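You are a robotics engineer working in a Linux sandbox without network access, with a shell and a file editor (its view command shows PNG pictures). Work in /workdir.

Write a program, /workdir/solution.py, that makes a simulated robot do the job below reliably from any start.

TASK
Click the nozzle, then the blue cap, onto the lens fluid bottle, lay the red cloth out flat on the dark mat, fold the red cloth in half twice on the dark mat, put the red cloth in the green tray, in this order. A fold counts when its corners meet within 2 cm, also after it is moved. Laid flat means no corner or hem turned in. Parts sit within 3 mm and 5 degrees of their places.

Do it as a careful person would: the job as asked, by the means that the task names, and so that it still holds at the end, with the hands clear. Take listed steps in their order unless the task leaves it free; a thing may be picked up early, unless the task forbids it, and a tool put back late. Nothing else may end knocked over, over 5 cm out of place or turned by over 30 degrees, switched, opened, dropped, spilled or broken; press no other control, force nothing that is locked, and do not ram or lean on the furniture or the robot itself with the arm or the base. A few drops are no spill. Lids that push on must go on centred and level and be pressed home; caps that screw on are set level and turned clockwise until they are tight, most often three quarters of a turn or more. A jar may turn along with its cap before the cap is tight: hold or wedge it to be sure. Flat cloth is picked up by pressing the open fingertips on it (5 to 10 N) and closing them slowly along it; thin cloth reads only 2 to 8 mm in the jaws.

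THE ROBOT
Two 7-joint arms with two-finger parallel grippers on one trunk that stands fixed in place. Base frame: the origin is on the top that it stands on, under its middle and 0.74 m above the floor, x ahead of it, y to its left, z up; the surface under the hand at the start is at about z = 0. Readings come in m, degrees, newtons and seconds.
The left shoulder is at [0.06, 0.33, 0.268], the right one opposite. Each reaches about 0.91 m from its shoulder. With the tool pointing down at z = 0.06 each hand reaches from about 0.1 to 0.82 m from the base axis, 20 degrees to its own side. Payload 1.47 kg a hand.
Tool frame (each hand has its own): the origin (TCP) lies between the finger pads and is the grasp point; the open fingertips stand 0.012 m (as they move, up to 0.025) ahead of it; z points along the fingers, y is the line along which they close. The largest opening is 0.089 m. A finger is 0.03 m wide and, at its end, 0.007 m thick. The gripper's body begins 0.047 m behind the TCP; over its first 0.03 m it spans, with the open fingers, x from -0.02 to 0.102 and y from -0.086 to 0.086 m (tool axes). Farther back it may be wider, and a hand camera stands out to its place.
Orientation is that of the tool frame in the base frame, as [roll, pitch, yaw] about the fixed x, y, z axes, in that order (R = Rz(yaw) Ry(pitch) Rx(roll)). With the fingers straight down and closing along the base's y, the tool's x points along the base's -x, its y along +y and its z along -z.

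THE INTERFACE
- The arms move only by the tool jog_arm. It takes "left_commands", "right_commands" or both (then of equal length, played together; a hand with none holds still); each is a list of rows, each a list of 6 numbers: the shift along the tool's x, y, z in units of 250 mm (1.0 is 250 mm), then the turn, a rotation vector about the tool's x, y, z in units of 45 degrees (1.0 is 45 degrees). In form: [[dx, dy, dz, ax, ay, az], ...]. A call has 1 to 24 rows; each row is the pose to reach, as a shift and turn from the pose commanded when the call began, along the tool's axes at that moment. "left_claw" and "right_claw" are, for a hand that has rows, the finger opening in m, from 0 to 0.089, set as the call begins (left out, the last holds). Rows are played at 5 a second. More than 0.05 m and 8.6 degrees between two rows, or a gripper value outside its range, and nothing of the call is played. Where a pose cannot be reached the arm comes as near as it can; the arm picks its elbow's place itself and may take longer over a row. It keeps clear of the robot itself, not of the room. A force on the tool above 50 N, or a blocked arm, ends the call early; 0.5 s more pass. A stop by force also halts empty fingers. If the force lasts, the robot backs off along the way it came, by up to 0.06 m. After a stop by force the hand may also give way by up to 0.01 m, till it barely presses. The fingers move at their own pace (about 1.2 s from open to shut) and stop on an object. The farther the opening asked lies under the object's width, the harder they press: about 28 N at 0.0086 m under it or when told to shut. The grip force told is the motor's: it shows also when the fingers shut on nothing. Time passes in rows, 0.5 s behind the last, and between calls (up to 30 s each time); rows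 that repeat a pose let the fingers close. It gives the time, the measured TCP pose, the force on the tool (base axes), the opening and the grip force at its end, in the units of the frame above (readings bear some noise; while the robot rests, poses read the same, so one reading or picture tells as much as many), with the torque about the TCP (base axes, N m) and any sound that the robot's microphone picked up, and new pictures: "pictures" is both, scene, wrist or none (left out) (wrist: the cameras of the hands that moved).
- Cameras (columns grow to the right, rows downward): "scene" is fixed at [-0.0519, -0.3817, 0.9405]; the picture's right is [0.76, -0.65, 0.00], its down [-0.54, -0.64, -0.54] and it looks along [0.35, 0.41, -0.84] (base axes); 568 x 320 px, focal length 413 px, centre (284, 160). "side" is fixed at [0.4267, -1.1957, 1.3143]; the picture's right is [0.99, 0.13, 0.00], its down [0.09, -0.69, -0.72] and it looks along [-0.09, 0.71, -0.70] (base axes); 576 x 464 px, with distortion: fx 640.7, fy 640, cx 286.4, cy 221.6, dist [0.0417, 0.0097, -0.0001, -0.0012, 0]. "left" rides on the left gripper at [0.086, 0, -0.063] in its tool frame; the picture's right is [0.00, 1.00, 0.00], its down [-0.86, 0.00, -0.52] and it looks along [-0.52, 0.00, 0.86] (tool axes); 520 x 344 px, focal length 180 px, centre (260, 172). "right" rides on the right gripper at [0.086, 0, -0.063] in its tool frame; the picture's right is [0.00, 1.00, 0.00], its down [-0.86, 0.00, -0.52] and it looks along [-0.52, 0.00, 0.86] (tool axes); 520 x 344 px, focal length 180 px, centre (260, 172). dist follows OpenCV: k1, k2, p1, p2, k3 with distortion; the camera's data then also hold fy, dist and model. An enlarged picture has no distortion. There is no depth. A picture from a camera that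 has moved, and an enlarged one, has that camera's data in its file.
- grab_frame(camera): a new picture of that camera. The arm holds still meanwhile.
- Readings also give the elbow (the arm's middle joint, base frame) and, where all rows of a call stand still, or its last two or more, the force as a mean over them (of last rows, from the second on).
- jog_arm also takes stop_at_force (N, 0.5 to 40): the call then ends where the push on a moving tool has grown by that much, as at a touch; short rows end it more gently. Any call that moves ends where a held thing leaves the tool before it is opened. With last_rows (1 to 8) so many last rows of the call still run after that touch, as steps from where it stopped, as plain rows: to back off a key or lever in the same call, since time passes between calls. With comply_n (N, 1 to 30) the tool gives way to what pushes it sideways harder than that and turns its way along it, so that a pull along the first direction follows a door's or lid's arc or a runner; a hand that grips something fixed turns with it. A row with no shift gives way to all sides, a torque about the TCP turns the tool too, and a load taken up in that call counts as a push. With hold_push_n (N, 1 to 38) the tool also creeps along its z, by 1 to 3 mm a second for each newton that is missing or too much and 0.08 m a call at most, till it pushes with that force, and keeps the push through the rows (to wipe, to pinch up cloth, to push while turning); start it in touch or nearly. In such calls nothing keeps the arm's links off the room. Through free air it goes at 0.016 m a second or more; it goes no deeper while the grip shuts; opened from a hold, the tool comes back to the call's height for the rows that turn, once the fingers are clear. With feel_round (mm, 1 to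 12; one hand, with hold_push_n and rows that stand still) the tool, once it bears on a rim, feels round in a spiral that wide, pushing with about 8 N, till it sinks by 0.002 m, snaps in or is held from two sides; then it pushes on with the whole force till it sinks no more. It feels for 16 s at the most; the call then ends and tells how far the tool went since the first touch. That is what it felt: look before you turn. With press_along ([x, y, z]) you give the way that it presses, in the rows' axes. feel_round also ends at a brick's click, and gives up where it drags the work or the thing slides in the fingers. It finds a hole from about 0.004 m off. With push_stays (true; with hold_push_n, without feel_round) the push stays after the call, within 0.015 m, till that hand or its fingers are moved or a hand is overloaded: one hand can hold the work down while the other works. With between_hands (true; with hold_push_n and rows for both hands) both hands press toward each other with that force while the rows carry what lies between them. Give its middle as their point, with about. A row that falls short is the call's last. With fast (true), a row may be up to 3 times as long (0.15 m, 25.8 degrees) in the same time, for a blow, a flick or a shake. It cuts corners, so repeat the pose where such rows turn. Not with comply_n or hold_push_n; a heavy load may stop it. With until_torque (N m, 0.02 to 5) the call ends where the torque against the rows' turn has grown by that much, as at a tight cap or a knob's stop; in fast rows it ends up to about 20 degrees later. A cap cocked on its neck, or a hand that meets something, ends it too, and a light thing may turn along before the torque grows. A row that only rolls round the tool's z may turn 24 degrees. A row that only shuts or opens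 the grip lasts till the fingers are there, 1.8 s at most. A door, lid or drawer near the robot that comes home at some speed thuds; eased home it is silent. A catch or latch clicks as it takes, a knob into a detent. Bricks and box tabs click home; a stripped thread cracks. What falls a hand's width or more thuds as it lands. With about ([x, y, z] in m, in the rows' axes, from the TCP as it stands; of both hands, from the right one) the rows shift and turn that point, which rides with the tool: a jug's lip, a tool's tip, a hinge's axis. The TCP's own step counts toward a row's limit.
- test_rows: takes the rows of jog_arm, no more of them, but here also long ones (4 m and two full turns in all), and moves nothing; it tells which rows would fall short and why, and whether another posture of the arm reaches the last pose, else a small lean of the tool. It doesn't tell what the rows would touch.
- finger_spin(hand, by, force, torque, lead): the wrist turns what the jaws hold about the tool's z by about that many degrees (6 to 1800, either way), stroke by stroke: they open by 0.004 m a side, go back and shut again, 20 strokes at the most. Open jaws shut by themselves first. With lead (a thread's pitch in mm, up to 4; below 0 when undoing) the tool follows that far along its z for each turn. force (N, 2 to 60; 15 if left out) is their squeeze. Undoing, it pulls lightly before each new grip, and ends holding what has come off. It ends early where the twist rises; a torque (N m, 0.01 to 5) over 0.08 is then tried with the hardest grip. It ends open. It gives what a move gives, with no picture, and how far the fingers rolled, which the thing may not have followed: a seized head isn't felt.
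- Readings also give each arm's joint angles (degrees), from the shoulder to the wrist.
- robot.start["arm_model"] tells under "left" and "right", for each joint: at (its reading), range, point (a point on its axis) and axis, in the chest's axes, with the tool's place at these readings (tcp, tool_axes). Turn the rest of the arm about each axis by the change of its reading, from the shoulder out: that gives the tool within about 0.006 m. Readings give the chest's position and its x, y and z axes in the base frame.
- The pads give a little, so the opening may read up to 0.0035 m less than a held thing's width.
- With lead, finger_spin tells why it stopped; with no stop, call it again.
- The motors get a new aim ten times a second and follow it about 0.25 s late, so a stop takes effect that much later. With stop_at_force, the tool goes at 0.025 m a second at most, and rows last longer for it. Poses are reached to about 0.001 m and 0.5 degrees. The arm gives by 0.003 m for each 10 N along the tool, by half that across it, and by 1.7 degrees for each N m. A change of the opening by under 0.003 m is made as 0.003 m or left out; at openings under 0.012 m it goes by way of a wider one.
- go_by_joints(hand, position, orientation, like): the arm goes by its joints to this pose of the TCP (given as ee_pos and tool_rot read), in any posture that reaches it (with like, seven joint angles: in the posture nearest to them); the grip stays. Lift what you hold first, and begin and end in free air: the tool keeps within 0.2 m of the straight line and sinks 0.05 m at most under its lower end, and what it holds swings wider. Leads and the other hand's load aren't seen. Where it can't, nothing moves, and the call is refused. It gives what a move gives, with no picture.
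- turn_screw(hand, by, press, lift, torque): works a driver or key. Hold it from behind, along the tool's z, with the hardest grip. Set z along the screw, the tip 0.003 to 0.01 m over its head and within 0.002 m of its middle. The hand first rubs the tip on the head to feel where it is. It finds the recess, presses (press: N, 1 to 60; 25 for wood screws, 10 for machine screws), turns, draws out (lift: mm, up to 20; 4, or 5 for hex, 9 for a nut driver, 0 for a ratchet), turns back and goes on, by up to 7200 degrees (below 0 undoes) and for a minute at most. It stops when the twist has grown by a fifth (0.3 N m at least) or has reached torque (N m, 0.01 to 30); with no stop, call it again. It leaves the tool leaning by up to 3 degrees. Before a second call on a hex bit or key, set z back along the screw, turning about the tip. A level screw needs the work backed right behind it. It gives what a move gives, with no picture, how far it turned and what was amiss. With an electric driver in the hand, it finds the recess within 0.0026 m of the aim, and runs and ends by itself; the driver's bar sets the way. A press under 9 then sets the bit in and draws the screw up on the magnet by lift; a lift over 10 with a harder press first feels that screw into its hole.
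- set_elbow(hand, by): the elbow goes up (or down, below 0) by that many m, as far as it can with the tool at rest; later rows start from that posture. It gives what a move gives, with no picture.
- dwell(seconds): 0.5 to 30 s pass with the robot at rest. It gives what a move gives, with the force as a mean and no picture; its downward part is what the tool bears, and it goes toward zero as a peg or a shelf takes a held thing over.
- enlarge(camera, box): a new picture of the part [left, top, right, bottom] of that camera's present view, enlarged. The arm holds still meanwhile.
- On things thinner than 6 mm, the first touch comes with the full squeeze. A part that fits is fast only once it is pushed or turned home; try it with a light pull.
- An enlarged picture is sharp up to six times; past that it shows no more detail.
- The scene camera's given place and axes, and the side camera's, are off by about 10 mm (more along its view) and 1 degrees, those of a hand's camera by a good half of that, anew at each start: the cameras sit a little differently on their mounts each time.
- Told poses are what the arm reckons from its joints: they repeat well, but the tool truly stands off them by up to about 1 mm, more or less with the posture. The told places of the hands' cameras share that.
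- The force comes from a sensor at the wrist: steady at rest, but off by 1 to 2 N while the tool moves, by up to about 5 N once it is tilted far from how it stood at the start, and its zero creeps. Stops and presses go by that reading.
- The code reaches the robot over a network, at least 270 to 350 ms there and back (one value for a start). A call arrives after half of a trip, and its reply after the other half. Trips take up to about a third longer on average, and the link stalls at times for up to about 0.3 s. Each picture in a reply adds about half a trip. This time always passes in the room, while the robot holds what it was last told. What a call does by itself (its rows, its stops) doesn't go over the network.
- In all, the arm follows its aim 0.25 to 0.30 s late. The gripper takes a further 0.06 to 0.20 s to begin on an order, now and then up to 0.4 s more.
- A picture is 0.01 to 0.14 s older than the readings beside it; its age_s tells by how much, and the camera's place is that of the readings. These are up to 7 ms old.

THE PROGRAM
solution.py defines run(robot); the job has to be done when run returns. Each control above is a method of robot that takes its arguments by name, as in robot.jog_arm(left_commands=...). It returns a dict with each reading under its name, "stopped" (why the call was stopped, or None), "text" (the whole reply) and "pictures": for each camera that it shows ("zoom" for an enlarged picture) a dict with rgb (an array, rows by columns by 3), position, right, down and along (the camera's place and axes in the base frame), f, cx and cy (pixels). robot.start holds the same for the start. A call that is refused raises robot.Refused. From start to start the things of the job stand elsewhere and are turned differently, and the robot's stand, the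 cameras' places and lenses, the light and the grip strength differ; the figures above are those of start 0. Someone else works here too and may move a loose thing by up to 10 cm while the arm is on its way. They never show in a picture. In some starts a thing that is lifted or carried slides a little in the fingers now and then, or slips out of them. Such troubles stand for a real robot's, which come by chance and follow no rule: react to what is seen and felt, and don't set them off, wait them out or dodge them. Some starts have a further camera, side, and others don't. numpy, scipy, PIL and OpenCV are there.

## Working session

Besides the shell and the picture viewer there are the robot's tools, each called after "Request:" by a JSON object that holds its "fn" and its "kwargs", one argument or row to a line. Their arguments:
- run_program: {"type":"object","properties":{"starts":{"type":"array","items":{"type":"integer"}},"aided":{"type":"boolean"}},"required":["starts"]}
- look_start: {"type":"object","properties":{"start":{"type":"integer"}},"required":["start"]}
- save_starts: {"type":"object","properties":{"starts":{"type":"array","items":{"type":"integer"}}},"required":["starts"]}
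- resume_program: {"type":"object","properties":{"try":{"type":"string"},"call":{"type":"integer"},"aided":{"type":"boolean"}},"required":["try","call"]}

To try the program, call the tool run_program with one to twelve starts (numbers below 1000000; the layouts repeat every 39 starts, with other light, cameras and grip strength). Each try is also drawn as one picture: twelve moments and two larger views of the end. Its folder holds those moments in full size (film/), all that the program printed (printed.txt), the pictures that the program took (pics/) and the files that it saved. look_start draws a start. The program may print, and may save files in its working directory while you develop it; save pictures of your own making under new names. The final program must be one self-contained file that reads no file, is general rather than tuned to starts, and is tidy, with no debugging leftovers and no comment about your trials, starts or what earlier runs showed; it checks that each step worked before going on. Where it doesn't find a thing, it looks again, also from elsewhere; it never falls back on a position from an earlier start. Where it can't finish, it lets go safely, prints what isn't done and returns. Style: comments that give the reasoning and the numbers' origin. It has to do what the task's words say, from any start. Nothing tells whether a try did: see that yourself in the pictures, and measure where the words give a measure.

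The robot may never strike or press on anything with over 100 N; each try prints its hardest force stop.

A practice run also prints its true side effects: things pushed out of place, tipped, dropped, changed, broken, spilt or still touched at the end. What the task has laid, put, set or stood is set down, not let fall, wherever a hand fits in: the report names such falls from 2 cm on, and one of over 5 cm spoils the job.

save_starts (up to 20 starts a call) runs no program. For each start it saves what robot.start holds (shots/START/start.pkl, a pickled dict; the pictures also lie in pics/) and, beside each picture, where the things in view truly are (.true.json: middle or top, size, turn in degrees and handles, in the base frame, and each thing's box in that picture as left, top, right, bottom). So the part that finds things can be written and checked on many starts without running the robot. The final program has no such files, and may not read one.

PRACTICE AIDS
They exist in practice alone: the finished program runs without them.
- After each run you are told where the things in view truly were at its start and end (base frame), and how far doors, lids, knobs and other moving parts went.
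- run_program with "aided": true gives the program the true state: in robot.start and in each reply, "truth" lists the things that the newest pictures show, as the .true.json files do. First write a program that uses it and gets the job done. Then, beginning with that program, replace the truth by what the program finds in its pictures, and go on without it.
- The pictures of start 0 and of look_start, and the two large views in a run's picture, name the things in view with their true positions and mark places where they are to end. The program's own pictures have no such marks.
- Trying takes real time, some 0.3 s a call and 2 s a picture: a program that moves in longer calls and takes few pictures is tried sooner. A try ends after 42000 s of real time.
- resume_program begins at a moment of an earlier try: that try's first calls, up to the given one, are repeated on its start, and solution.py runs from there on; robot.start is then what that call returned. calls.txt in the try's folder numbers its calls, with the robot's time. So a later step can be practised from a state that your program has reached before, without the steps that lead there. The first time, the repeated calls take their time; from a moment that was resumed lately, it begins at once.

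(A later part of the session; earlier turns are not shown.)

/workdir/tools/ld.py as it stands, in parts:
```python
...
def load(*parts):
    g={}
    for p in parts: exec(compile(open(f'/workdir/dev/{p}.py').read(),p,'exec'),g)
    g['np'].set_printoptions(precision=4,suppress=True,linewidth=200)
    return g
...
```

View /workdir/views/a.png

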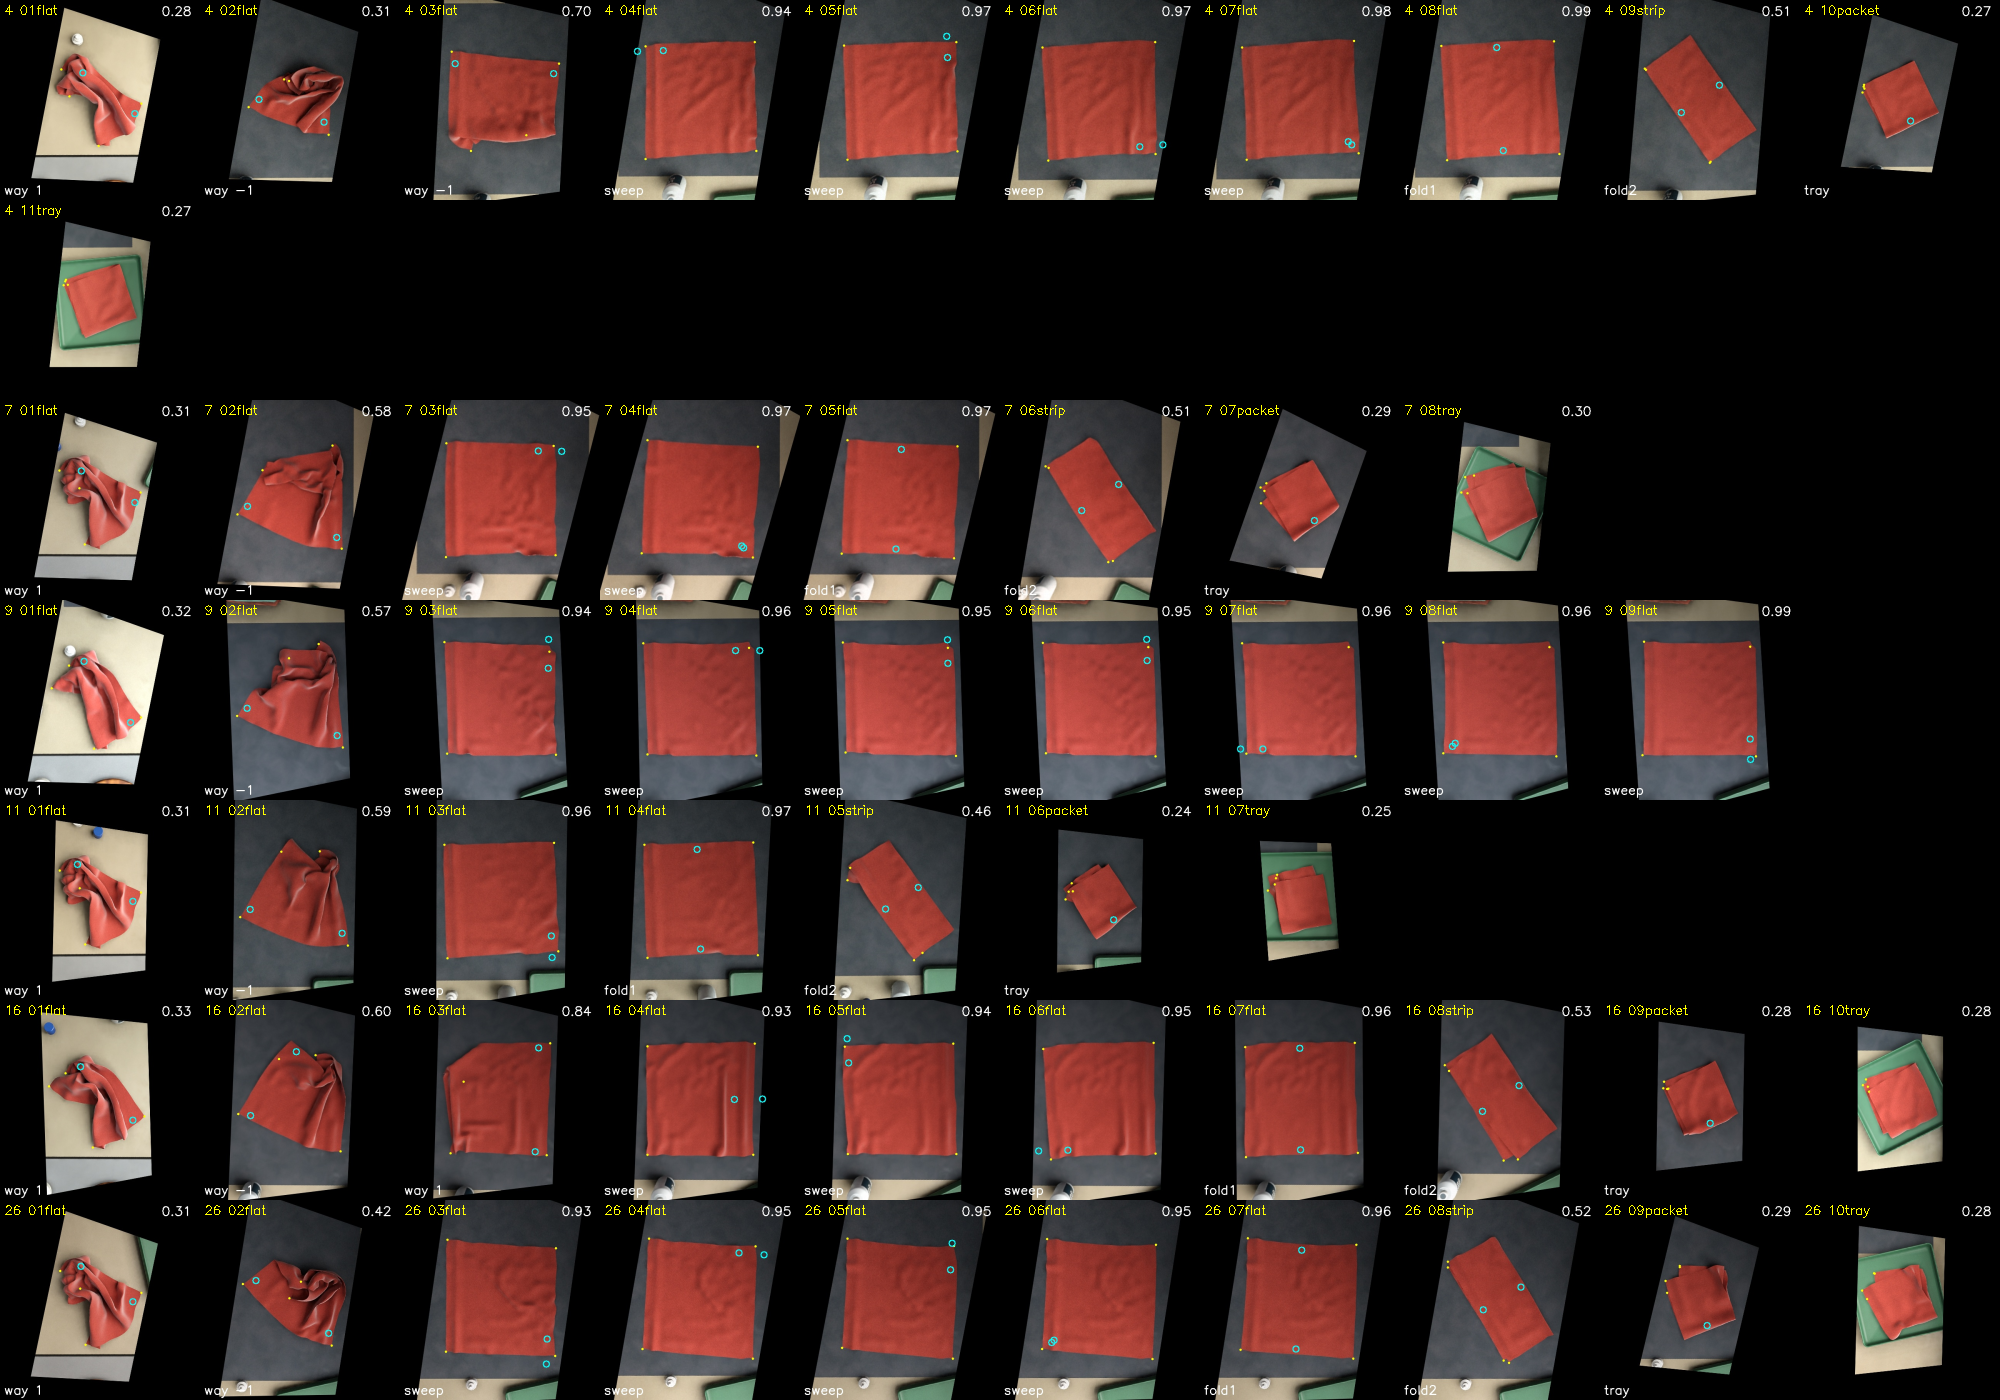

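View /workdir/views/b.png

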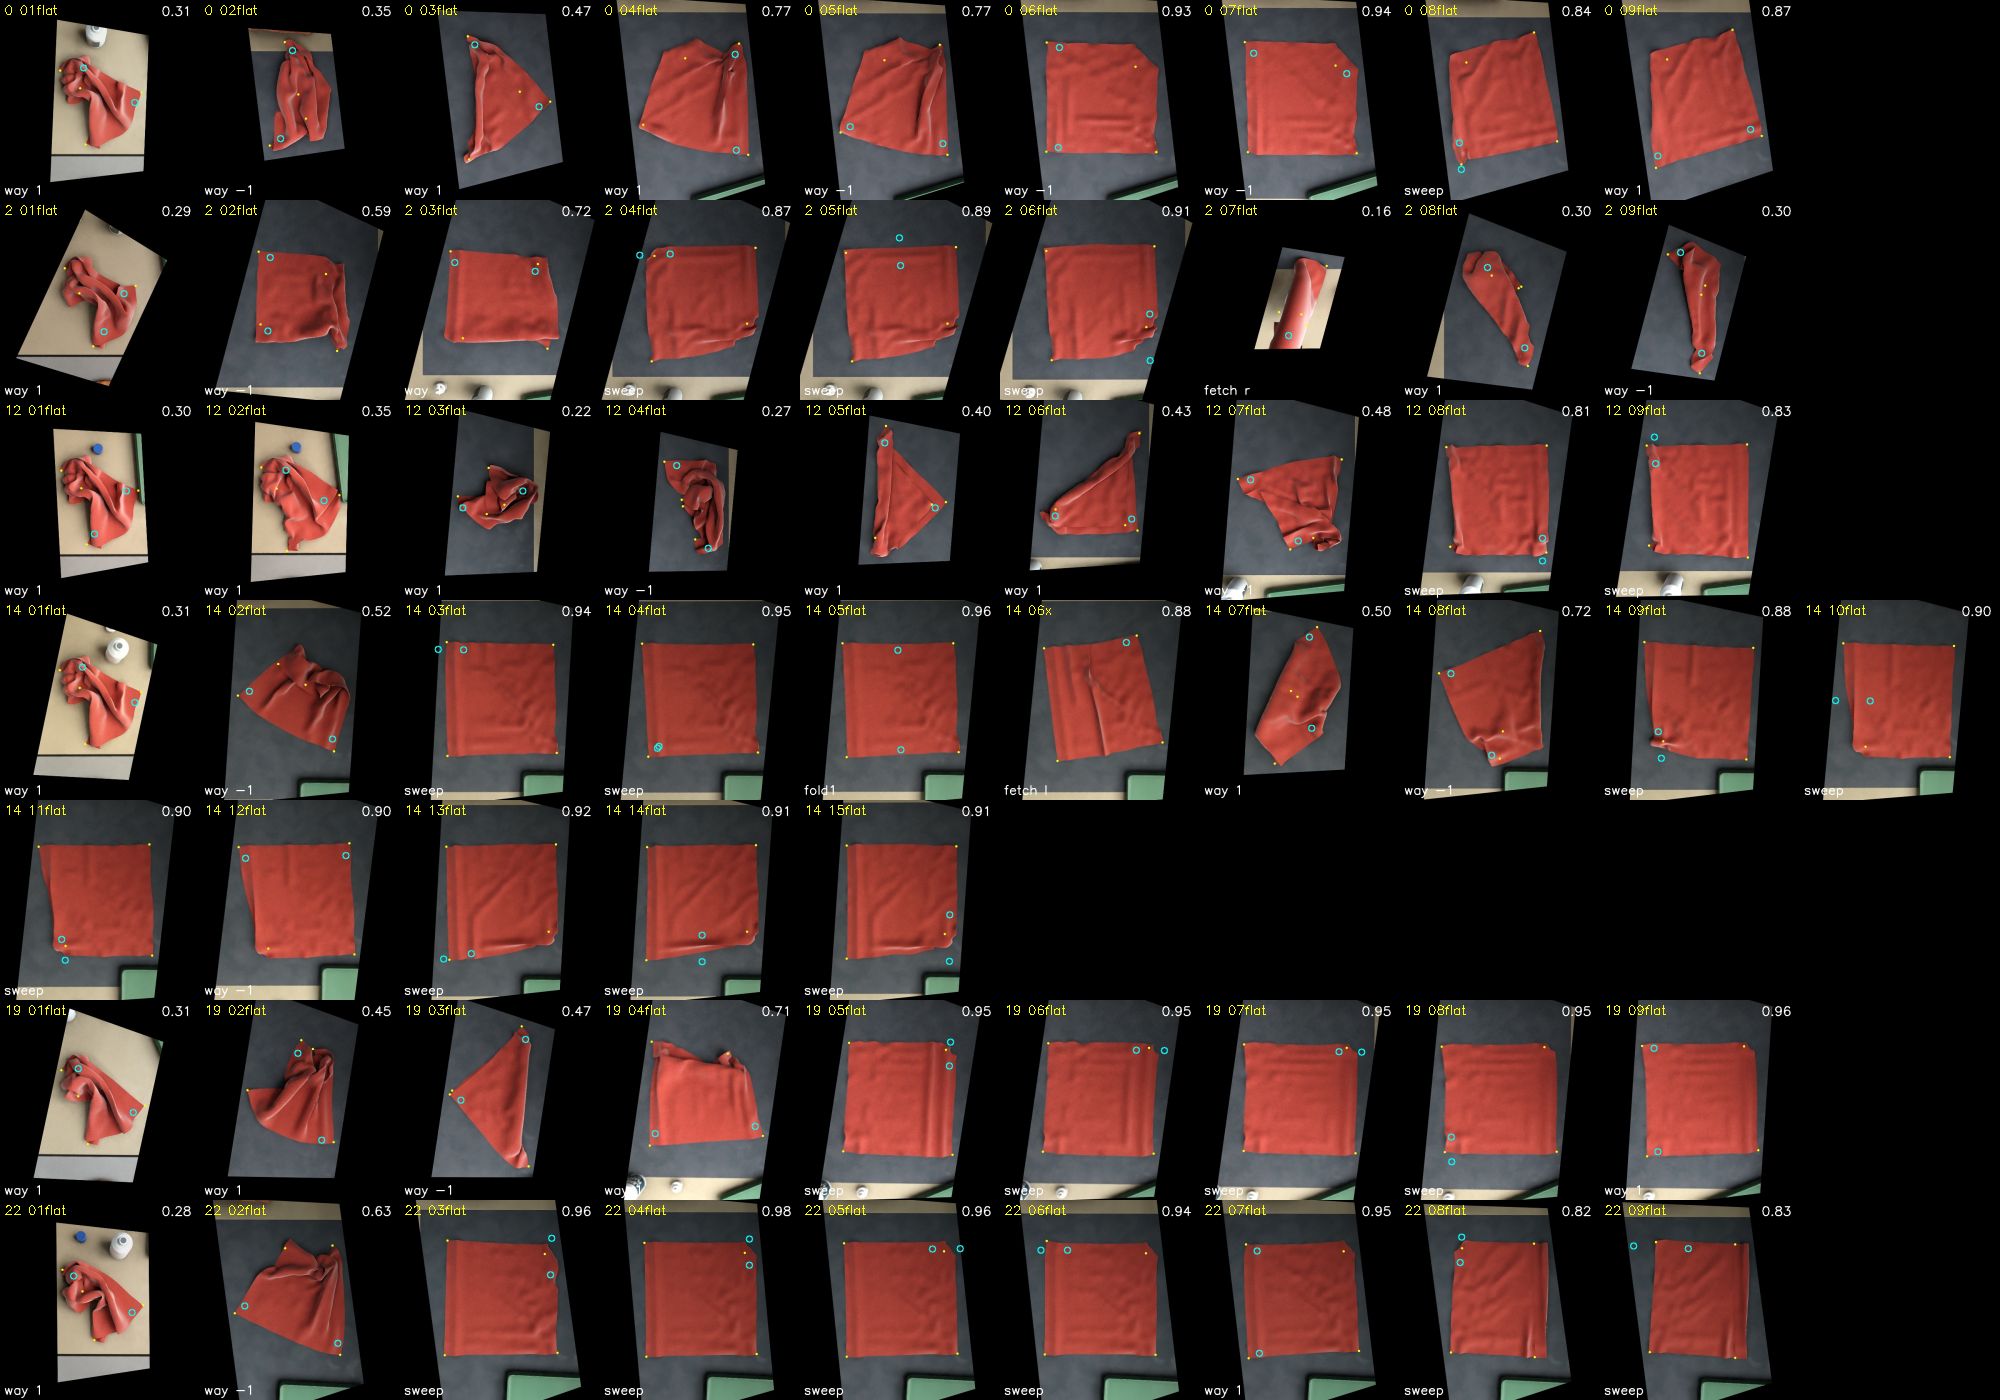

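```bash
cd /workdir && awk '/LOOK 6/,/LOOK 7/' runs/034_start2/log.txt | cut -c1-330 | head -24; for s in 4 7 11 14 16 26; do echo == $s; grep -E "^(LOOK|FAULTS|SKEW|C3)" runs/034_start$s/log.txt | cut -c1-170 | awk '/area 0\.[89]|area 1/||/FAULTS|SKEW|C3/' | sed 's/call [0-9]* t [0-9.]* //; s/\[(.*//' | head -22; done
```

```text
LOOK 6 flat call 117 t 257.9 area 0.954 open 0.91 top 0.015 sides [289. 307. 277. 271.] miss [ 7.  5.  8. 30.] d [282, 284, 261, 211, 399, 327] [(2, 62), (None, 149), (None, 130), (None, 156), (None, 153), (0, 105), (1, 85)]
FAULTS [(57, 0, 0.02), (71, 1, 0.98), (57, 2, 0.98), (71, 3, 0.02)]
SWEEP room -0.016 left [ 0.448  -0.0355] [ 0.5774 -0.0169]
SWEEP room 0.006 right [0.5359 0.0527] [ 0.5374 -0.0681]
  #118 go_by_joints t261.7 real617 {'hand': 'left'} | l n0 [0.5346, 0.2192, 0.1998] F[0.2, 0.5, 0.1] w0.0887 g0.3 J[17, 5, -4, 116, 0, 59, 104] 
  #119 go_by_joints t264.9 real619 {'hand': 'right'} | r n0 [0.5359, 0.0228, 0.2] F[0.4, 0.2, -0.1] w0.0887 g0.0 J[41, 25, -6, 88, 3, 67, 34] 
  #120 jog_arm t267.6 real621 {'right_claw': 0.012, 'left_claw': 0.012} | l n5 [0.5324, 0.1887, 0.05] F[0.3, 0.0, 0.0] w0.012 g0.0 J[19, 20, -3, 123, 2, 37, 106] | r n5 [0.5365, 0.0521, 0.0501] F[0.3, -0.1, -0.1] w0.0123 g0.0 J[42, 39, -4, 92, 3, 49, 36] 
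  #121 jog_arm t269.8 real623 {'stop_at_force': 3} | r n9 [0.5369, 0.0522, 0.0268] F[0.8, 0.1, 0.9] w0.0123 g0.1 J[43, 42, -6, 92, 5, 46, 35] stopped in row 7 (right hand): the force on the tool changed by as much as was asked; the commanded pose now lies on the row's line, as far along as the tool got
  #122 jog_arm t272.1 real627 {'stop_at_force': 3} | l n10 [0.5328, 0.1886, 0.026] F[0.2, 0.4, 1.2] w0.012 g0.0 J[19, 23, -2, 123, 2, 33, 106] stopped in row 7 (left hand): the force on the tool changed by as much as was asked; the commanded pose now lies on the row's line, as far along as the tool got
  #123 jog_arm t273.6 real631 {'hold_push_n': 8} | l n3 [0.534, 0.1883, 0.0258] F[-1.8, 0.7, 9.2] w0.012 g0.1 J[19, 24, -3, 123, 2, 33, 106] 
  #124 jog_arm t274.9 real633 {'hold_push_n': 3} | r n2 [0.5372, 0.0524, 0.0266] F[0.1, -0.5, 3.0] w0.0123 g0.0 J[43, 42, -6, 92, 5, 46, 35] 
  #125 jog_arm t279.1 real645 {'hold_push_n': 3} | r n17 [0.5362, -0.0629, 0.0254] F[0.1, 7.5, 3.4] w0.0137 g2.8 J[35, 31, -6, 111, 6, 38, 24] 
  #126 jog_arm t280.4 real647 {} | l n2 [0.5321, 0.1883, 0.0618] F[0.2, 0.1, 0.0] w0.012 g0.2 J[20, 19, -3, 123, 2, 38, 106] | r n2 [0.5368, -0.068, 0.0623] F[0.3, 0.4, -0.3] w0.0123 g0.0 J[35, 27, -7, 111, 5, 43, 25] 
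  #127 jog_arm t282.3 real651 {'left_claw': 0.089, 'right_claw': 0.089} | l n4 [0.5323, 0.2188, 0.1996] F[0.1, 0.1, -0.6] w0.0887 g0.1 J[18, 4, -5, 116, 0, 59, 104] | r n4 [0.5384, -0.0976, 0.2008] F[0.6, 0.1, -0.4] w0.0887 g0.0 J[34, 13, -8, 105, 2, 62, 24] 
  #128 go_by_joints t284.4 real656 {'hand': 'right'} | r n0 [0.3296, -0.2701, 0.3001] F[0.6, 0.1, -0.2] w0.0887 g0.0 J[12, -40, 0, 140, 0, 81, 12] 
  #129 go_by_joints t287.0 real662 {'hand': 'left'} | l n0 [0.3418, 0.1061, 0.3373] F[0.3, 0.2, 0.0] w0.0887 g0.0 J[44, -34, -2, 134, -8, 67, 31] 
LOOK 7 flat call 131 t 287.0 area 0.200 open 0.16 top 0.296 sides [ 80. 256.  57. 231.] miss [ 8.  6.  0. -0.] d [168, 174, 236, 208, 82, 287] [(None, 81), (None, 63), (1, 115), (None, 112), (None, 118), (None, 143), (None, 65)]
== 4
C3 94 0.86
LOOK 4 flat area 0.999 open 0.94 top 0.011 sides [277. 298. 295. 287.] miss [1. 5. 5. 5.] d [284, 293, 289, 283, 416, 396] 
FAULTS []
LOOK 5 flat area 1.015 open 0.97 top 0.01 sides [286. 296. 292. 289.] miss [3. 1. 4. 4.] d [292, 297, 287, 284, 417, 403] 
FAULTS []
LOOK 6 flat area 1.014 open 0.97 top 0.01 sides [291. 293. 284. 294.] miss [6. 1. 1. 2.] d [293, 294, 280, 291, 415, 404] 
FAULTS 
LOOK 7 flat area 1.025 open 0.98 top 0.007 sides [287. 290. 294. 297.] miss [ 6.  0. -1.  3.] d [291, 292, 291, 292, 416, 409] 
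FAULTS []
SKEW [0.4169 0.409 ]
LOOK 8 flat area 1.043 open 0.99 top 0.006 sides [289. 296. 296. 298.] miss [ 5.  2. -0.  4.] d [293, 297, 292, 293, 416, 416] 
FAULTS []
SKEW [0.416  0.4176]
== 7
C3 95 0.78
LOOK 3 flat area 0.999 open 0.95 top 0.014 sides [286. 296. 289. 287.] miss [ 6.  6.  5. -4.] d [284, 279, 296, 285, 407, 402] 
FAULTS 
LOOK 4 flat area 1.016 open 0.97 top 0.013 sides [297. 292. 289. 287.] miss [ 7.  5.  1. -4.] d [288, 288, 294, 289, 410, 410] 
FAULTS []
SKEW [0.4161 0.408 ]
LOOK 5 flat area 1.024 open 0.97 top 0.011 sides [294. 292. 292. 292.] miss [ 6.  4.  1. -2.] d [291, 286, 295, 292, 414, 410] 
FAULTS []
SKEW [0.4148 0.4127]
== 11
C3 95 0.83
LOOK 3 flat area 1.009 open 0.96 top 0.009 sides [288. 293. 294. 287.] miss [5. 4. 3. 4.] d [282, 285, 295, 289, 405, 408] 
FAULTS []
LOOK 4 flat area 1.013 open 0.97 top 0.009 sides [287. 290. 292. 295.] miss [5. 3. 2. 3.] d [293, 283, 294, 287, 412, 407] 
FAULTS []
SKEW [0.4109 0.4124]
== 14
C3 96 0.83
LOOK 3 flat area 0.985 open 0.94 top 0.011 sides [284. 297. 284. 283.] miss [ 5.  6.  3. -1.] d [281, 277, 296, 284, 406, 399] 
FAULTS 
LOOK 4 flat area 0.996 open 0.95 top 0.011 sides [294. 294. 281. 282.] miss [ 5.  1.  1. -0.] d [281, 289, 294, 285, 413, 400] 
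FAULTS []
SKEW [0.4037 0.4104]
LOOK 5 flat area 1.009 open 0.96 top 0.011 sides [292. 298. 287. 282.] miss [ 5.  1.  2. -2.] d [283, 288, 296, 291, 414, 405] 
FAULTS []
SKEW [0.4095 0.4097]
LOOK 6 x area 0.922 open 0.88 top 0.021 sides [249. 299. 279. 285.] miss [4. 1. 7. 3.] d [286, 243, 295, 277, 394, 386] 
LOOK 9 flat area 0.912 open 0.88 top 0.021 sides [293. 288. 238. 294.] miss [ 2.  9. 14.  6.] d [291, 283, 263, 221, 404, 337] 
FAULTS 
LOOK 10 flat area 0.942 open 0.9 top 0.015 sides [294. 301. 243. 290.] miss [ 0.  8. 14.  1.] d [289, 288, 275, 221, 405, 349] 
FAULTS 
LOOK 11 flat area 0.927 open 0.9 top 0.015 sides [290. 294. 246. 288.] miss [ 1.  5. 13.  3.] d [289, 288, 267, 226, 409, 342] 
FAULTS 
LOOK 12 flat area 0.947 open 0.9 top 0.015 sides [295. 302. 248. 287.] miss [ 1.  9. 14.  3.] d [289, 288, 275, 225, 410, 346] 
FAULTS 
LOOK 13 flat area 0.963 open 0.92 top 0.015 sides [284. 309. 293. 259.] miss [ 2.  3. 14. 10.] d [285, 294, 268, 228, 408, 346] 
FAULTS 
LOOK 14 flat area 0.955 open 0.91 top 0.015 sides [280. 303. 300. 254.] miss [ 1.  3.  8. 12.] d [283, 294, 272, 226, 413, 341] 
FAULTS 
== 16
C3 95 0.84
LOOK 3 flat area 0.875 open 0.84 top 0.022 sides [291. 262. 242. 305.] miss [13. 44. -6.  3.] d [246, 189, 250, 291, 386, 288] 
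LOOK 4 flat area 0.976 open 0.93 top 0.015 sides [284. 287. 272. 300.] miss [ 6.  4. -1.  3.] d [279, 282, 275, 289, 402, 394] 
FAULTS 
LOOK 5 flat area 0.991 open 0.94 top 0.011 sides [293. 283. 283. 294.] miss [ 4.  9. -1.  5.] d [282, 279, 282, 287, 397, 402] 
FAULTS 
LOOK 6 flat area 0.990 open 0.95 top 0.013 sides [289. 292. 275. 295.] miss [5. 8. 1. 3.] d [287, 288, 272, 288, 404, 399] 
FAULTS 
LOOK 7 flat area 1.007 open 0.96 top 0.008 sides [281. 293. 293. 293.] miss [4. 7. 2. 4.] d [285, 286, 291, 286, 410, 402] 
FAULTS []
SKEW [0.4125 0.4085]
== 26
C3 95 0.76
LOOK 3 flat area 0.973 open 0.93 top 0.01 sides [288. 292. 278. 282.] miss [4. 3. 4. 2.] d [280, 283, 291, 284, 412, 393] 
FAULTS 
LOOK 4 flat area 0.990 open 0.95 top 0.01 sides [283. 288. 286. 294.] miss [5. 1. 4. 4.] d [292, 278, 288, 288, 413, 397] 
FAULTS 
LOOK 5 flat area 0.984 open 0.95 top 0.008 sides [288. 283. 286. 289.] miss [11. -1.  3.  3.] d [293, 278, 284, 289, 415, 394] 
FAULTS 
LOOK 6 flat area 0.990 open 0.95 top 0.008 sides [284. 284. 287. 292.] miss [ 4. -2.  4.  3.] d [297, 283, 286, 288, 415, 401] 
FAULTS []
SKEW [0.4001 0.4114]
LOOK 7 flat area 1.003 open 0.96 top 0.008 sides [283. 288. 292. 291.] miss [ 4. -4.  3.  2.] d [296, 283, 291, 294, 416, 406] 
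FAULTS []
SKEW [0.4058 0.4097]
```

```bash
cd /workdir && for s in 4 7 11 16 26; do echo == $s; awk '/^FOLD1/{f=1} f' runs/034_start$s/log.txt | grep -E "^(OFF|PINCH|FOLD|PICK)" | cut -c1-170 | sed 's/\.0,/,/g; s/\.0\]/]/g' | tr '\n' '~' | sed 's/~PICK/ /g' | tr '~' '\n'; done
```

```text
== 4
FOLD1 125 [0.4642 0.2127] 94
OFF before 1 e [150, -143, 145, -147] u [140, 147, -153, -150]  grip1 (0.05, 0.03)  lift 0.006
PINCH [('left', 0.0021, 27.8), ('right', 0.0021, 27.7)]
OFF hung 1 e [9, -6, 3, -3] u [141, 146, -147, -151] z [34, 35, 32, 33] top 0.18 spread 16
OFF laid0 1 e [-129, -130, -128, -133] u [142, 146, -150, -151] z [1, 2, 1, 2] top 0.024 spread 5
OFF laid1 1 e [-129, -130, -129, -133] u [143, 147, -149, -151] z [1, 3, 1, 2] top 0.024 spread 5
OFF released 1 e [-164, -165, -164, -167] u [143, 147, -149, -150] z [1, 3, 1, 2] top 0.011 spread 5  bias2 0.0  inside 0.016
FOLD2 room 0.009 lean [array([-6., -5.]), array([2., 1.])] ridge 36 width 0.148
OFF before 2 e [147, 149, -149, -145] u [-75, -79, -71, -70]  op2 0.069  draw2 0.038  lift 0.006
PINCH [('left', 0.0036, 7.3), ('right', 0.0036, 27.9)]
OFF tent 2 e [85, 85, -89, -87] u [-77, -79, -74, -74] z [1, 2, 2, 1] top 0.089 spread 174
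OFF hung 2 e [2, 3, -9, -3] u [-72, -78, -70, -72] z [47, 47, 50, 48] top 0.194 spread 14
OFF laid0 2 e [-110, -102, -119, -114] u [-72, -81, -70, -74] z [1, 1, 2, 2] top 0.044 spread 20
OFF laid1 2 e [-109, -102, -118, -114] u [-74, -83, -71, -75] z [1, 1, 2, 2] top 0.044 spread 20
OFF released 2 e [-144, -137, -153, -149] u [-74, -83, -71, -74] z [1, 1, 2, 2] top 0.017 spread 20
PINCH [('right', 0.0108, 20.5)]
OFF edge 2 e [-125, -120, -125, -130] u [-70, -78, -65, -69] z [2, 1, 3, 2] top 0.039 spread 15
OFF in 2 e [-140, -133, -128, -142] u [-60, -68, -58, -57] z [6, 5, 8, 6] top 0.037 spread 14
OFF left 2 e [-154, -147, -143, -157] u [-57, -65, -55, -54] z [6, 5, 8, 6] top 0.023 spread 15
== 7
FOLD1 125 [0.4758 0.1721] 87
OFF before 1 e [145, -141, 153, -140] u [146, 146, -145, -149]  grip1 (0.05, 0.03)  lift 0.009
PINCH [('left', 0.0021, 27.8), ('right', 0.0021, 28.1)]
OFF hung 1 e [8, -12, 24, 0] u [144, 152, -143, -144] z [37, 35, 33, 31] top 0.178 spread 24
OFF laid0 1 e [-112, -125, -109, -124] u [144, 150, -153, -148] z [1, 1, 1, 1] top 0.023 spread 16
OFF laid1 1 e [-113, -123, -116, -126] u [146, 151, -150, -146] z [1, 1, 1, 1] top 0.025 spread 11
OFF released 1 e [-149, -153, -151, -162] u [145, 153, -149, -144] z [1, 1, 1, 1] top 0.014 spread 12  bias2 0.004  inside 0.022
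FOLD2 room 0.007 lean [array([-7., -5.]), array([2., 1.])] ridge 35 width 0.150
OFF before 2 e [154, 150, -147, -140] u [-68, -80, -69, -64]  op2 0.06  draw2 0.038  lift 0.006
PINCH [('left', 0.0104, 24.0), ('right', 0.0031, 9.1)]
OFF tent 2 e [98, 80, -89, -91] u [-86, -96, -76, -67] z [1, 1, 1, 1] top 0.087 spread 190
OFF hung 2 e [-2, 22, -15, -14] u [-78, -77, -75, -58] z [33, 49, 49, 34] top 0.193 spread 44
OFF laid0 2 e [-126, -91, -116, -130] u [-78, -100, -78, -62] z [1, 1, 2, 2] top 0.043 spread 55
OFF laid1 2 e [-127, -91, -116, -130] u [-81, -100, -78, -62] z [1, 1, 2, 2] top 0.042 spread 54
OFF released 2 e [-162, -126, -150, -165] u [-80, -100, -76, -62] z [1, 1, 2, 2] top 0.021 spread 54
PINCH [('right', 0.0021, 28.2)]
OFF edge 2 e [-146, -113, -121, -145] u [-60, -84, -60, -41] z [1, 1, 2, 2] top 0.037 spread 54
OFF in 2 e [-157, -129, -117, -148] u [-27, -57, -45, -5] z [5, 6, 7, 6] top 0.052 spread 55
OFF left 2 e [-171, -143, -133, -162] u [-26, -56, -43, -4] z [5, 6, 7, 6] top 0.028 spread 55
== 11
FOLD1 125 [0.4635 0.2219] 92
OFF before 1 e [146, -137, 148, -139] u [142, 146, -151, -148]  grip1 (0.064, 0.035)  lift 0.009
PINCH [('left', 0.0013, 27.9), ('right', 0.0016, 28.1)]
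OFF hung 1 e [4, -7, 13, 3] u [138, 142, -149, -149] z [6, 39, 9, 42] top 0.169 spread 35
OFF laid0 1 e [-147, -117, -144, -115] u [141, 144, -153, -152] z [1, 1, 1, 2] top 0.013 spread 30
OFF laid1 1 e [-138, -112, -88, -117] u [121, 142, -148, -151] z [1, 17, 1, 2] top 0.022 spread 38
OFF released 1 e [-174, -150, -123, -152] u [119, 141, -148, -151] z [1, 16, 1, 2] top 0.022 spread 36  bias2 0.0  inside 0.022
FOLD2 room 0.012 lean [array([-10.,  -7.]), array([2., 2.])] ridge 34 width 0.132
OFF before 2 e [147, 151, -141, -118] u [-35, -64, -68, -92]  op2 0.069  draw2 0.038  lift 0.006
PINCH [('left', 0.0026, 27.5), ('right', 0.0045, 8.6)]
OFF tent 2 e [107, 89, -94, -72] u [-55, -88, -64, -90] z [1, 1, 6, 1] top 0.087 spread 201
OFF hung 2 e [7, 46, -22, 5] u [-50, -59, -63, -76] z [34, 56, 53, 56] top 0.191 spread 68
OFF laid0 2 e [-115, -98, -114, -95] u [-60, -49, -68, -89] z [8, 1, 14, 1] top 0.041 spread 40
OFF laid1 2 e [-116, -96, -114, -92] u [-60, -67, -68, -91] z [4, 1, 10, 1] top 0.041 spread 39
OFF released 2 e [-147, -127, -131, -116] u [-62, -68, -78, -94] z [7, 1, 17, 1] top 0.024 spread 45
PINCH [('right', 0.0029, 27.2)]
OFF edge 2 e [-127, -108, -104, -91] u [-43, -51, -56, -75] z [7, 1, 17, 1] top 0.044 spread 49
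OFF in 2 e [-122, -115, -101, -91] u [-23, -29, -38, -58] z [16, 5, 23, 5] top 0.055 spread 47
OFF left 2 e [-137, -129, -115, -105] u [-22, -28, -36, -58] z [13, 5, 21, 5] top 0.027 spread 48
== 16
FOLD1 125 [0.5051 0.2219] 90
OFF before 1 e [143, -142, 149, -142] u [145, 136, -141, -150]  grip1 (0.05, 0.03)  lift 0.006
PINCH [('left', 0.0019, 28.1), ('right', 0.0019, 27.9)]
OFF hung 1 e [-1, -12, 1, -11] u [152, 134, -139, -157] z [32, 37, 15, 49] top 0.178 spread 41
OFF laid0 1 e [-129, -128, -147, -115] u [154, 134, -137, -157] z [1, 9, 1, 3] top 0.022 spread 38
OFF laid1 1 e [-129, -128, -146, -114] u [154, 136, -137, -156] z [1, 8, 1, 4] top 0.022 spread 37
OFF released 1 e [-164, -164, -181, -149] u [154, 135, -137, -156] z [1, 8, 1, 4] top 0.015 spread 37  bias2 0.0  inside 0.022
FOLD2 room 0.007 lean [array([-7., -5.]), array([2., 1.])] ridge 35 width 0.149
OFF before 2 e [136, 155, -136, -154] u [-87, -55, -68, -68]  op2 0.06  draw2 0.028  lift 0.009
PINCH [('left', 0.0028, 28.3), ('right', 0.0109, 28.2)]
OFF tent 2 e [90, 110, -85, -105] u [-76, -38, -60, -61] z [1, 1, 8, 1] top 0.088 spread 216
OFF hung 2 e [17, 22, -26, -16] u [-71, -46, -63, -58] z [43, 38, 59, 31] top 0.193 spread 55
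OFF laid0 2 e [-118, -108, -112, -132] u [-69, -55, -58, -57] z [1, 1, 11, 1] top 0.044 spread 24
OFF laid1 2 e [-117, -108, -112, -131] u [-68, -56, -58, -57] z [1, 1, 11, 1] top 0.043 spread 22
OFF released 2 e [-146, -140, -140, -161] u [-72, -60, -63, -63] z [1, 1, 11, 1] top 0.027 spread 23
PINCH [('right', 0.0112, 16.9)]
OFF edge 2 e [-125, -119, -114, -139] u [-76, -65, -67, -66] z [1, 1, 11, 1] top 0.034 spread 27
OFF in 2 e [-125, -115, -103, -134] u [-61, -53, -56, -49] z [5, 5, 16, 5] top 0.042 spread 34
OFF left 2 e [-140, -130, -117, -149] u [-61, -51, -55, -47] z [5, 5, 16, 6] top 0.031 spread 34
== 26
FOLD1 125 [0.4643 0.1717] 87
OFF before 1 e [142, -141, 150, -144] u [151, 152, -145, -138]  grip1 (0.05, 0.03)  lift 0.006
PINCH [('left', 0.0019, 27.6), ('right', 0.0019, 11.0)]
OFF hung 1 e [4, 3, 19, -2] u [146, 156, -144, -138] z [34, 36, 32, 32] top 0.179 spread 22
OFF laid0 1 e [-119, -124, -123, -133] u [147, 155, -150, -140] z [1, 1, 1, 1] top 0.022 spread 13
OFF laid1 1 e [-121, -124, -122, -133] u [147, 155, -150, -140] z [1, 1, 1, 1] top 0.022 spread 14
OFF released 1 e [-148, -139, -160, -168] u [151, 163, -143, -130] z [1, 1, 1, 1] top 0.013 spread 15  bias2 0.0  inside 0.022
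FOLD2 room 0.007 lean [array([-7., -4.]), array([2., 1.])] ridge 31 width 0.146
OFF before 2 e [153, 141, -154, -141] u [-71, -80, -71, -79]  op2 0.06  draw2 0.028  lift 0.009
PINCH [('left', 0.0029, 27.8), ('right', 0.0113, 27.7)]
OFF tent 2 e [106, 93, -112, -101] u [-62, -71, -61, -68] z [1, 2, 2, 1] top 0.083 spread 217
OFF hung 2 e [-20, 3, -20, -29] u [-14, -67, -61, -16] z [7, 45, 33, 10] top 0.188 spread 70
OFF laid0 2 e [-153, -102, -135, -153] u [-6, -69, -60, -9] z [1, 1, 1, 1] top 0.039 spread 81
OFF laid1 2 e [-151, -104, -134, -154] u [-8, -68, -58, -8] z [1, 1, 1, 1] top 0.039 spread 77
OFF released 2 e [-186, -139, -169, -189] u [-9, -68, -58, -8] z [1, 1, 1, 1] top 0.029 spread 77
PINCH [('right', 0.0029, 27.3)]
OFF edge 2 e [-140, -85, -112, -142] u [-33, -80, -79, -34] z [1, 1, 1, 1] top 0.034 spread 74
OFF in 2 e [-137, -85, -110, -140] u [-32, -75, -78, -33] z [5, 5, 5, 6] top 0.037 spread 69
OFF left 2 e [-152, -100, -125, -154] u [-30, -75, -78, -32] z [5, 5, 5, 6] top 0.032 spread 69
```

```bash
cd /workdir && grep -n "def pinch" -A32 dev/old_cloth.py | head -60; grep -n "self.pinch(" dev/old_cloth.py; for d in runs/023_start* runs/022_start*; do awk '/^FOLD1/{f=1} /^FOLD2/{f=0} f' $d/log.txt | grep -E "^(PINCH|OFF hung|OFF released)" | sed -E 's/.*spread ([0-9]+)/\1/; s/PINCH \[\(.left., ([0-9.]+), [0-9.]+\), \(.right., ([0-9.]+).*/(\1 \2)/' | cut -c1-30 | tr '\n' ' '; echo; done
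```

```text
99:    def pinch(self, poses, opening=0.045, push=5.0, settle=3):
100-        """Pinch up the cloth under each hand; returns the hands that hold it.
101-
102-        The tool sinks no further while the jaws move, so only the push that has built up in the
103-        `settle` rows before bears on the cloth: little of it takes one layer, more takes two.
104-        """
105-        bench, hands = self.bench, list(poses)
106-        bench.move({hand: pose.but(z=0.05) for hand, pose in poses.items()}, claw=opening, rest=1)
107-        for hand, pose in poses.items():
108-            bench.touch(hand, pose)
109-        if settle:
110-            bench.stay(hands, settle, hold_push_n=push)
111-        bench.stay(hands, 2, hold_push_n=push, claw=0.0055)
112-        bench.stay(hands, claw=0.0)
113-        bench.shift(hands, up=0.02, speed=0.1, rest=1)
114-        LOG("PINCH", [(h, bench.opening(h), bench.reading[h + "_grasp_force"]) for h in hands])  #DEV
115-        return self.holding(hands)
116-
117-    def holding(self, hands):
118-        # Pinched cloth reads 1.5 mm or more in the jaws, empty jaws under 1 mm.
119-        return [hand for hand in hands if self.bench.opening(hand) > 0.001]
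120-
121-    def let_go(self, hands):
122-        self.bench.stay(hands, claw=0.05)
123-        self.bench.shift(hands, up=0.04, speed=0.1)
124-        self.bench.rise(hands, claw=OPEN)
125-
126-    # ---- laying flat
127-
128-    def lay_flat(self):
129-        """Spread the cloth again and again, each time by its best corners, until it lies flat."""
130-        smoothed = squared = 0
131-        for _ in range(ROUNDS):
169:        if self.pinch({hand: pose}, push=6.0, settle=0):
256:        if len(self.pinch(poses, push=6.0, settle=0)) < 2:
382:        if len(self.pinch(poses, 0.05, 6.0)) < 2:

(0.0019 0.0019) 
(0.0021 0.0021) 





(0.0022 0.0022) 

(0.002 0.002) 
(0.002 0.002) 

(0.0019 0.0019) 

(0.0019 0.0019) 
(0.0021 0.0021) 
(0.002 0.0) PINCH [('left', 0.002, 28.0)] (0.002 0.0088) (0.0024 0.002) (0.002 0.002) (0.0103 0.002) (0.002 0.002) 

(0.0019 0.0019) 

(0.002 0.002) 
(0.0021 0.0021) 
```

```bash
cd /workdir && ls runs/034_start4/pics | head -30; python3 - <<'E'
import json,glob,collections
names=collections.Counter()
for s in range(39):
    T={}
    for f in glob.glob(f'shots/{s}/pics/*.true.json'):
        for q in json.load(open(f))['things']: T.setdefault(q['name'],q)
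    names.update(T.keys())
    if s==4:
        for k,v in T.items(): print(k,{a:b for a,b in v.items() if a not in('name','box')})
print(names)
E
cat tools/sheet.py; cat dev/x3.py
```

```text
000_left.json
000_left.png
000_right.json
000_right.png
000_scene.json
000_scene.png
000_side.json
000_side.png
004_right.json
004_right.png
006_right.json
006_right.png
009_right.json
009_right.png
013_left.json
013_left.png
015_left.json
015_left.png
018_left.json
018_left.png
022_right.json
022_right.png
023_zoom.json
023_zoom.png
053_left.json
053_left.png
054_zoom.json
054_zoom.png
081_left.json
081_left.png
lens fluid bottle {'centre': [0.334, -0.086, 0.037], 'size': [0.048, 0.048, 0.074], 'yaw': -135.0, 'tilt': 0, 'foot_top_z': [0.0, 0.074]}
white dropper nozzle {'centre': [0.213, -0.155, 0.014], 'size': [0.027, 0.027, 0.028], 'yaw': 49.0, 'tilt': 0, 'foot_top_z': [0.0, 0.028]}
blue dropper cap {'centre': [0.15, -0.017, 0.01], 'size': [0.024, 0.024, 0.02], 'yaw': 162.0, 'tilt': 0, 'foot_top_z': [0.0, 0.02]}
red cloth {'centre': [0.255, -0.299, 0.017], 'corners': [[0.16, -0.283, 0.01], [0.297, -0.429, 0.002], [0.379, -0.32, 0.003], [0.207, -0.197, 0.029]], 'top_z': 0.053, 'own_corners': [[0.171, -0.231, 0.006], [0.192, -0.301, 0.001], [0.268, -0.43, 0.001], [0.379, -0.32, 0.003]], 'lies_open': 0.28}
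dark mat {'top': [0.405, 0.18, 0.0], 'size': [0.49, 0.44], 'yaw': 90.0}
cloth tray {'top': [0.546, -0.214, 0.004], 'size': [0.216, 0.216], 'yaw': -85.0}
green tray {'centre': [0.546, -0.214, 0.011], 'size': [0.222, 0.222, 0.022], 'yaw': -85.0, 'tilt': 0, 'foot_top_z': [0.0, 0.022]}
pegged wooden platter {'centre': [0.305, -0.62, 0.019], 'size': [0.204, 0.204, 0.038], 'yaw': -90.0, 'tilt': 0, 'foot_top_z': [0.0, 0.038]}
nylon glide ring {'centre': [0.12, -0.545, 0.006], 'size': [0.056, 0.056, 0.012], 'yaw': 90.0, 'tilt': 0, 'foot_top_z': [0.0, 0.012]}
Counter({'lens fluid bottle': 39, 'white dropper nozzle': 39, 'blue dropper cap': 39, 'red cloth': 39, 'dark mat': 39, 'cloth tray': 39, 'green tray': 39, 'pegged wooden platter': 25, 'window handle': 7, 'nylon glide ring': 6, 'iron carousel foot': 1, 'red spindle knob': 1, 'grey lens cup': 1, 'brass collar': 1, 'yellow-taped lens': 1, 'blue-taped lens': 1})
import sys,cv2,numpy as np,glob,os
def sheet(files,out,cols=3,w=520):
    ims=[]
    for f in files:
        im=cv2.imread(f) if isinstance(f,str) else f
        im=cv2.resize(im,(w,int(w*im.shape[0]/im.shape[1])),interpolation=cv2.INTER_AREA)
        if isinstance(f,str): cv2.putText(im,os.path.basename(f)[:-4],(4,14),0,0.45,(0,255,255),1)
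        ims.append(im)
    rows=[]
    for i in range(0,len(ims),cols):
        r=ims[i:i+cols]; h=max(x.shape[0] for x in r)
        r=[np.pad(x,((0,h-x.shape[0]),(0,0),(0,0))) for x in r]
        while len(r)<cols: r.append(np.zeros_like(r[0]))
        rows.append(np.hstack(r))
    cv2.imwrite(out,np.vstack(rows))
if __name__=='__main__':
    cols=int(sys.argv[1]); w=int(sys.argv[2])
    sheet(sys.argv[3:],'/workdir/views/s.png',cols,w)
import os
PARK={'left':Pose((0.25,0.50),0.30,-20),'right':Pose((0.30,-0.33),0.30,0)}
NAMES=('lens fluid bottle','white dropper nozzle','blue dropper cap')
def tr(a,tag):
    a.note(a.robot.grab_frame(camera='right'))
    LOG(tag,[(n[:5],a.robot.truth[n]['centre'],a.robot.truth[n]['tilt']) for n in NAMES if n in a.robot.truth])
def run(robot):
    a=Arms(Spy(robot)); T=a.robot.truth; LOG(os.getcwd()); v=variant(robot)
    F=dict(speed=0.3,turn=80,fast=True,rest=2)
    a.move(PARK,**F)
    a.move({'right':camera_over('right',(0.26,-0.1),0.42,10)},**F); tr(a,'start')
    off=(0,0.001,0.002,0.003)[v%4]; LOG('OFFSET',off)
    for name,zg,top in ((NAMES[1],0.027,0.074),(NAMES[2],0.028,0.093)):
        P=np.array(T[name]['centre'][:2]); B=np.array(T[NAMES[0]]['centre'][:2])
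        others=[np.array(T[n]['centre'][:2]) for n in NAMES if n!=name]
        yaw=wrist_yaw('right',P,azimuth(P-B))
        if abs(yaw-arm_azimuth('right',P))>130: yaw=wrist_yaw('right',P,yaw+180) if dist(P,B)>0.16 else yaw
        G=Pose(P,0.14,yaw)
        a.move({'right':G},claw=0.05)
        a.move({'right':G.but(z=zg)},speed=0.1,rest=1)
        a.stay(['right'],claw=0.0)
        snap(a,'right',name=name[:4]+'_held')
        H=Pose(B+heading(v)*off,0.14,arm_azimuth('right',B)-30)
        a.move({'right':[G,H,H.but(z=top+zg+0.012)]},speed=0.15,rest=1)
        snap(a,'right',[*B,top],3,name=name[:4]+'_over'); tr(a,'over')
        a.move({'right':H.but(z=top+zg-0.03)},speed=0.015,stop_at_force=3)
        tr(a,'touch')
        for f in (8,15,25,36):
            a.stay(['right'],4,hold_push_n=f)
        tr(a,'pushed')
        snap(a,'right',[*B,top],3,name=name[:4]+'_pushed')
        a.stay(['right'],claw=0.06)
        a.move({'right':a.aim['right'].but(z=0.16)},speed=0.1,rest=1)
        tr(a,'after'); snap(a,'right',[*B,top],5,name=name[:4]+'_z_after')
```

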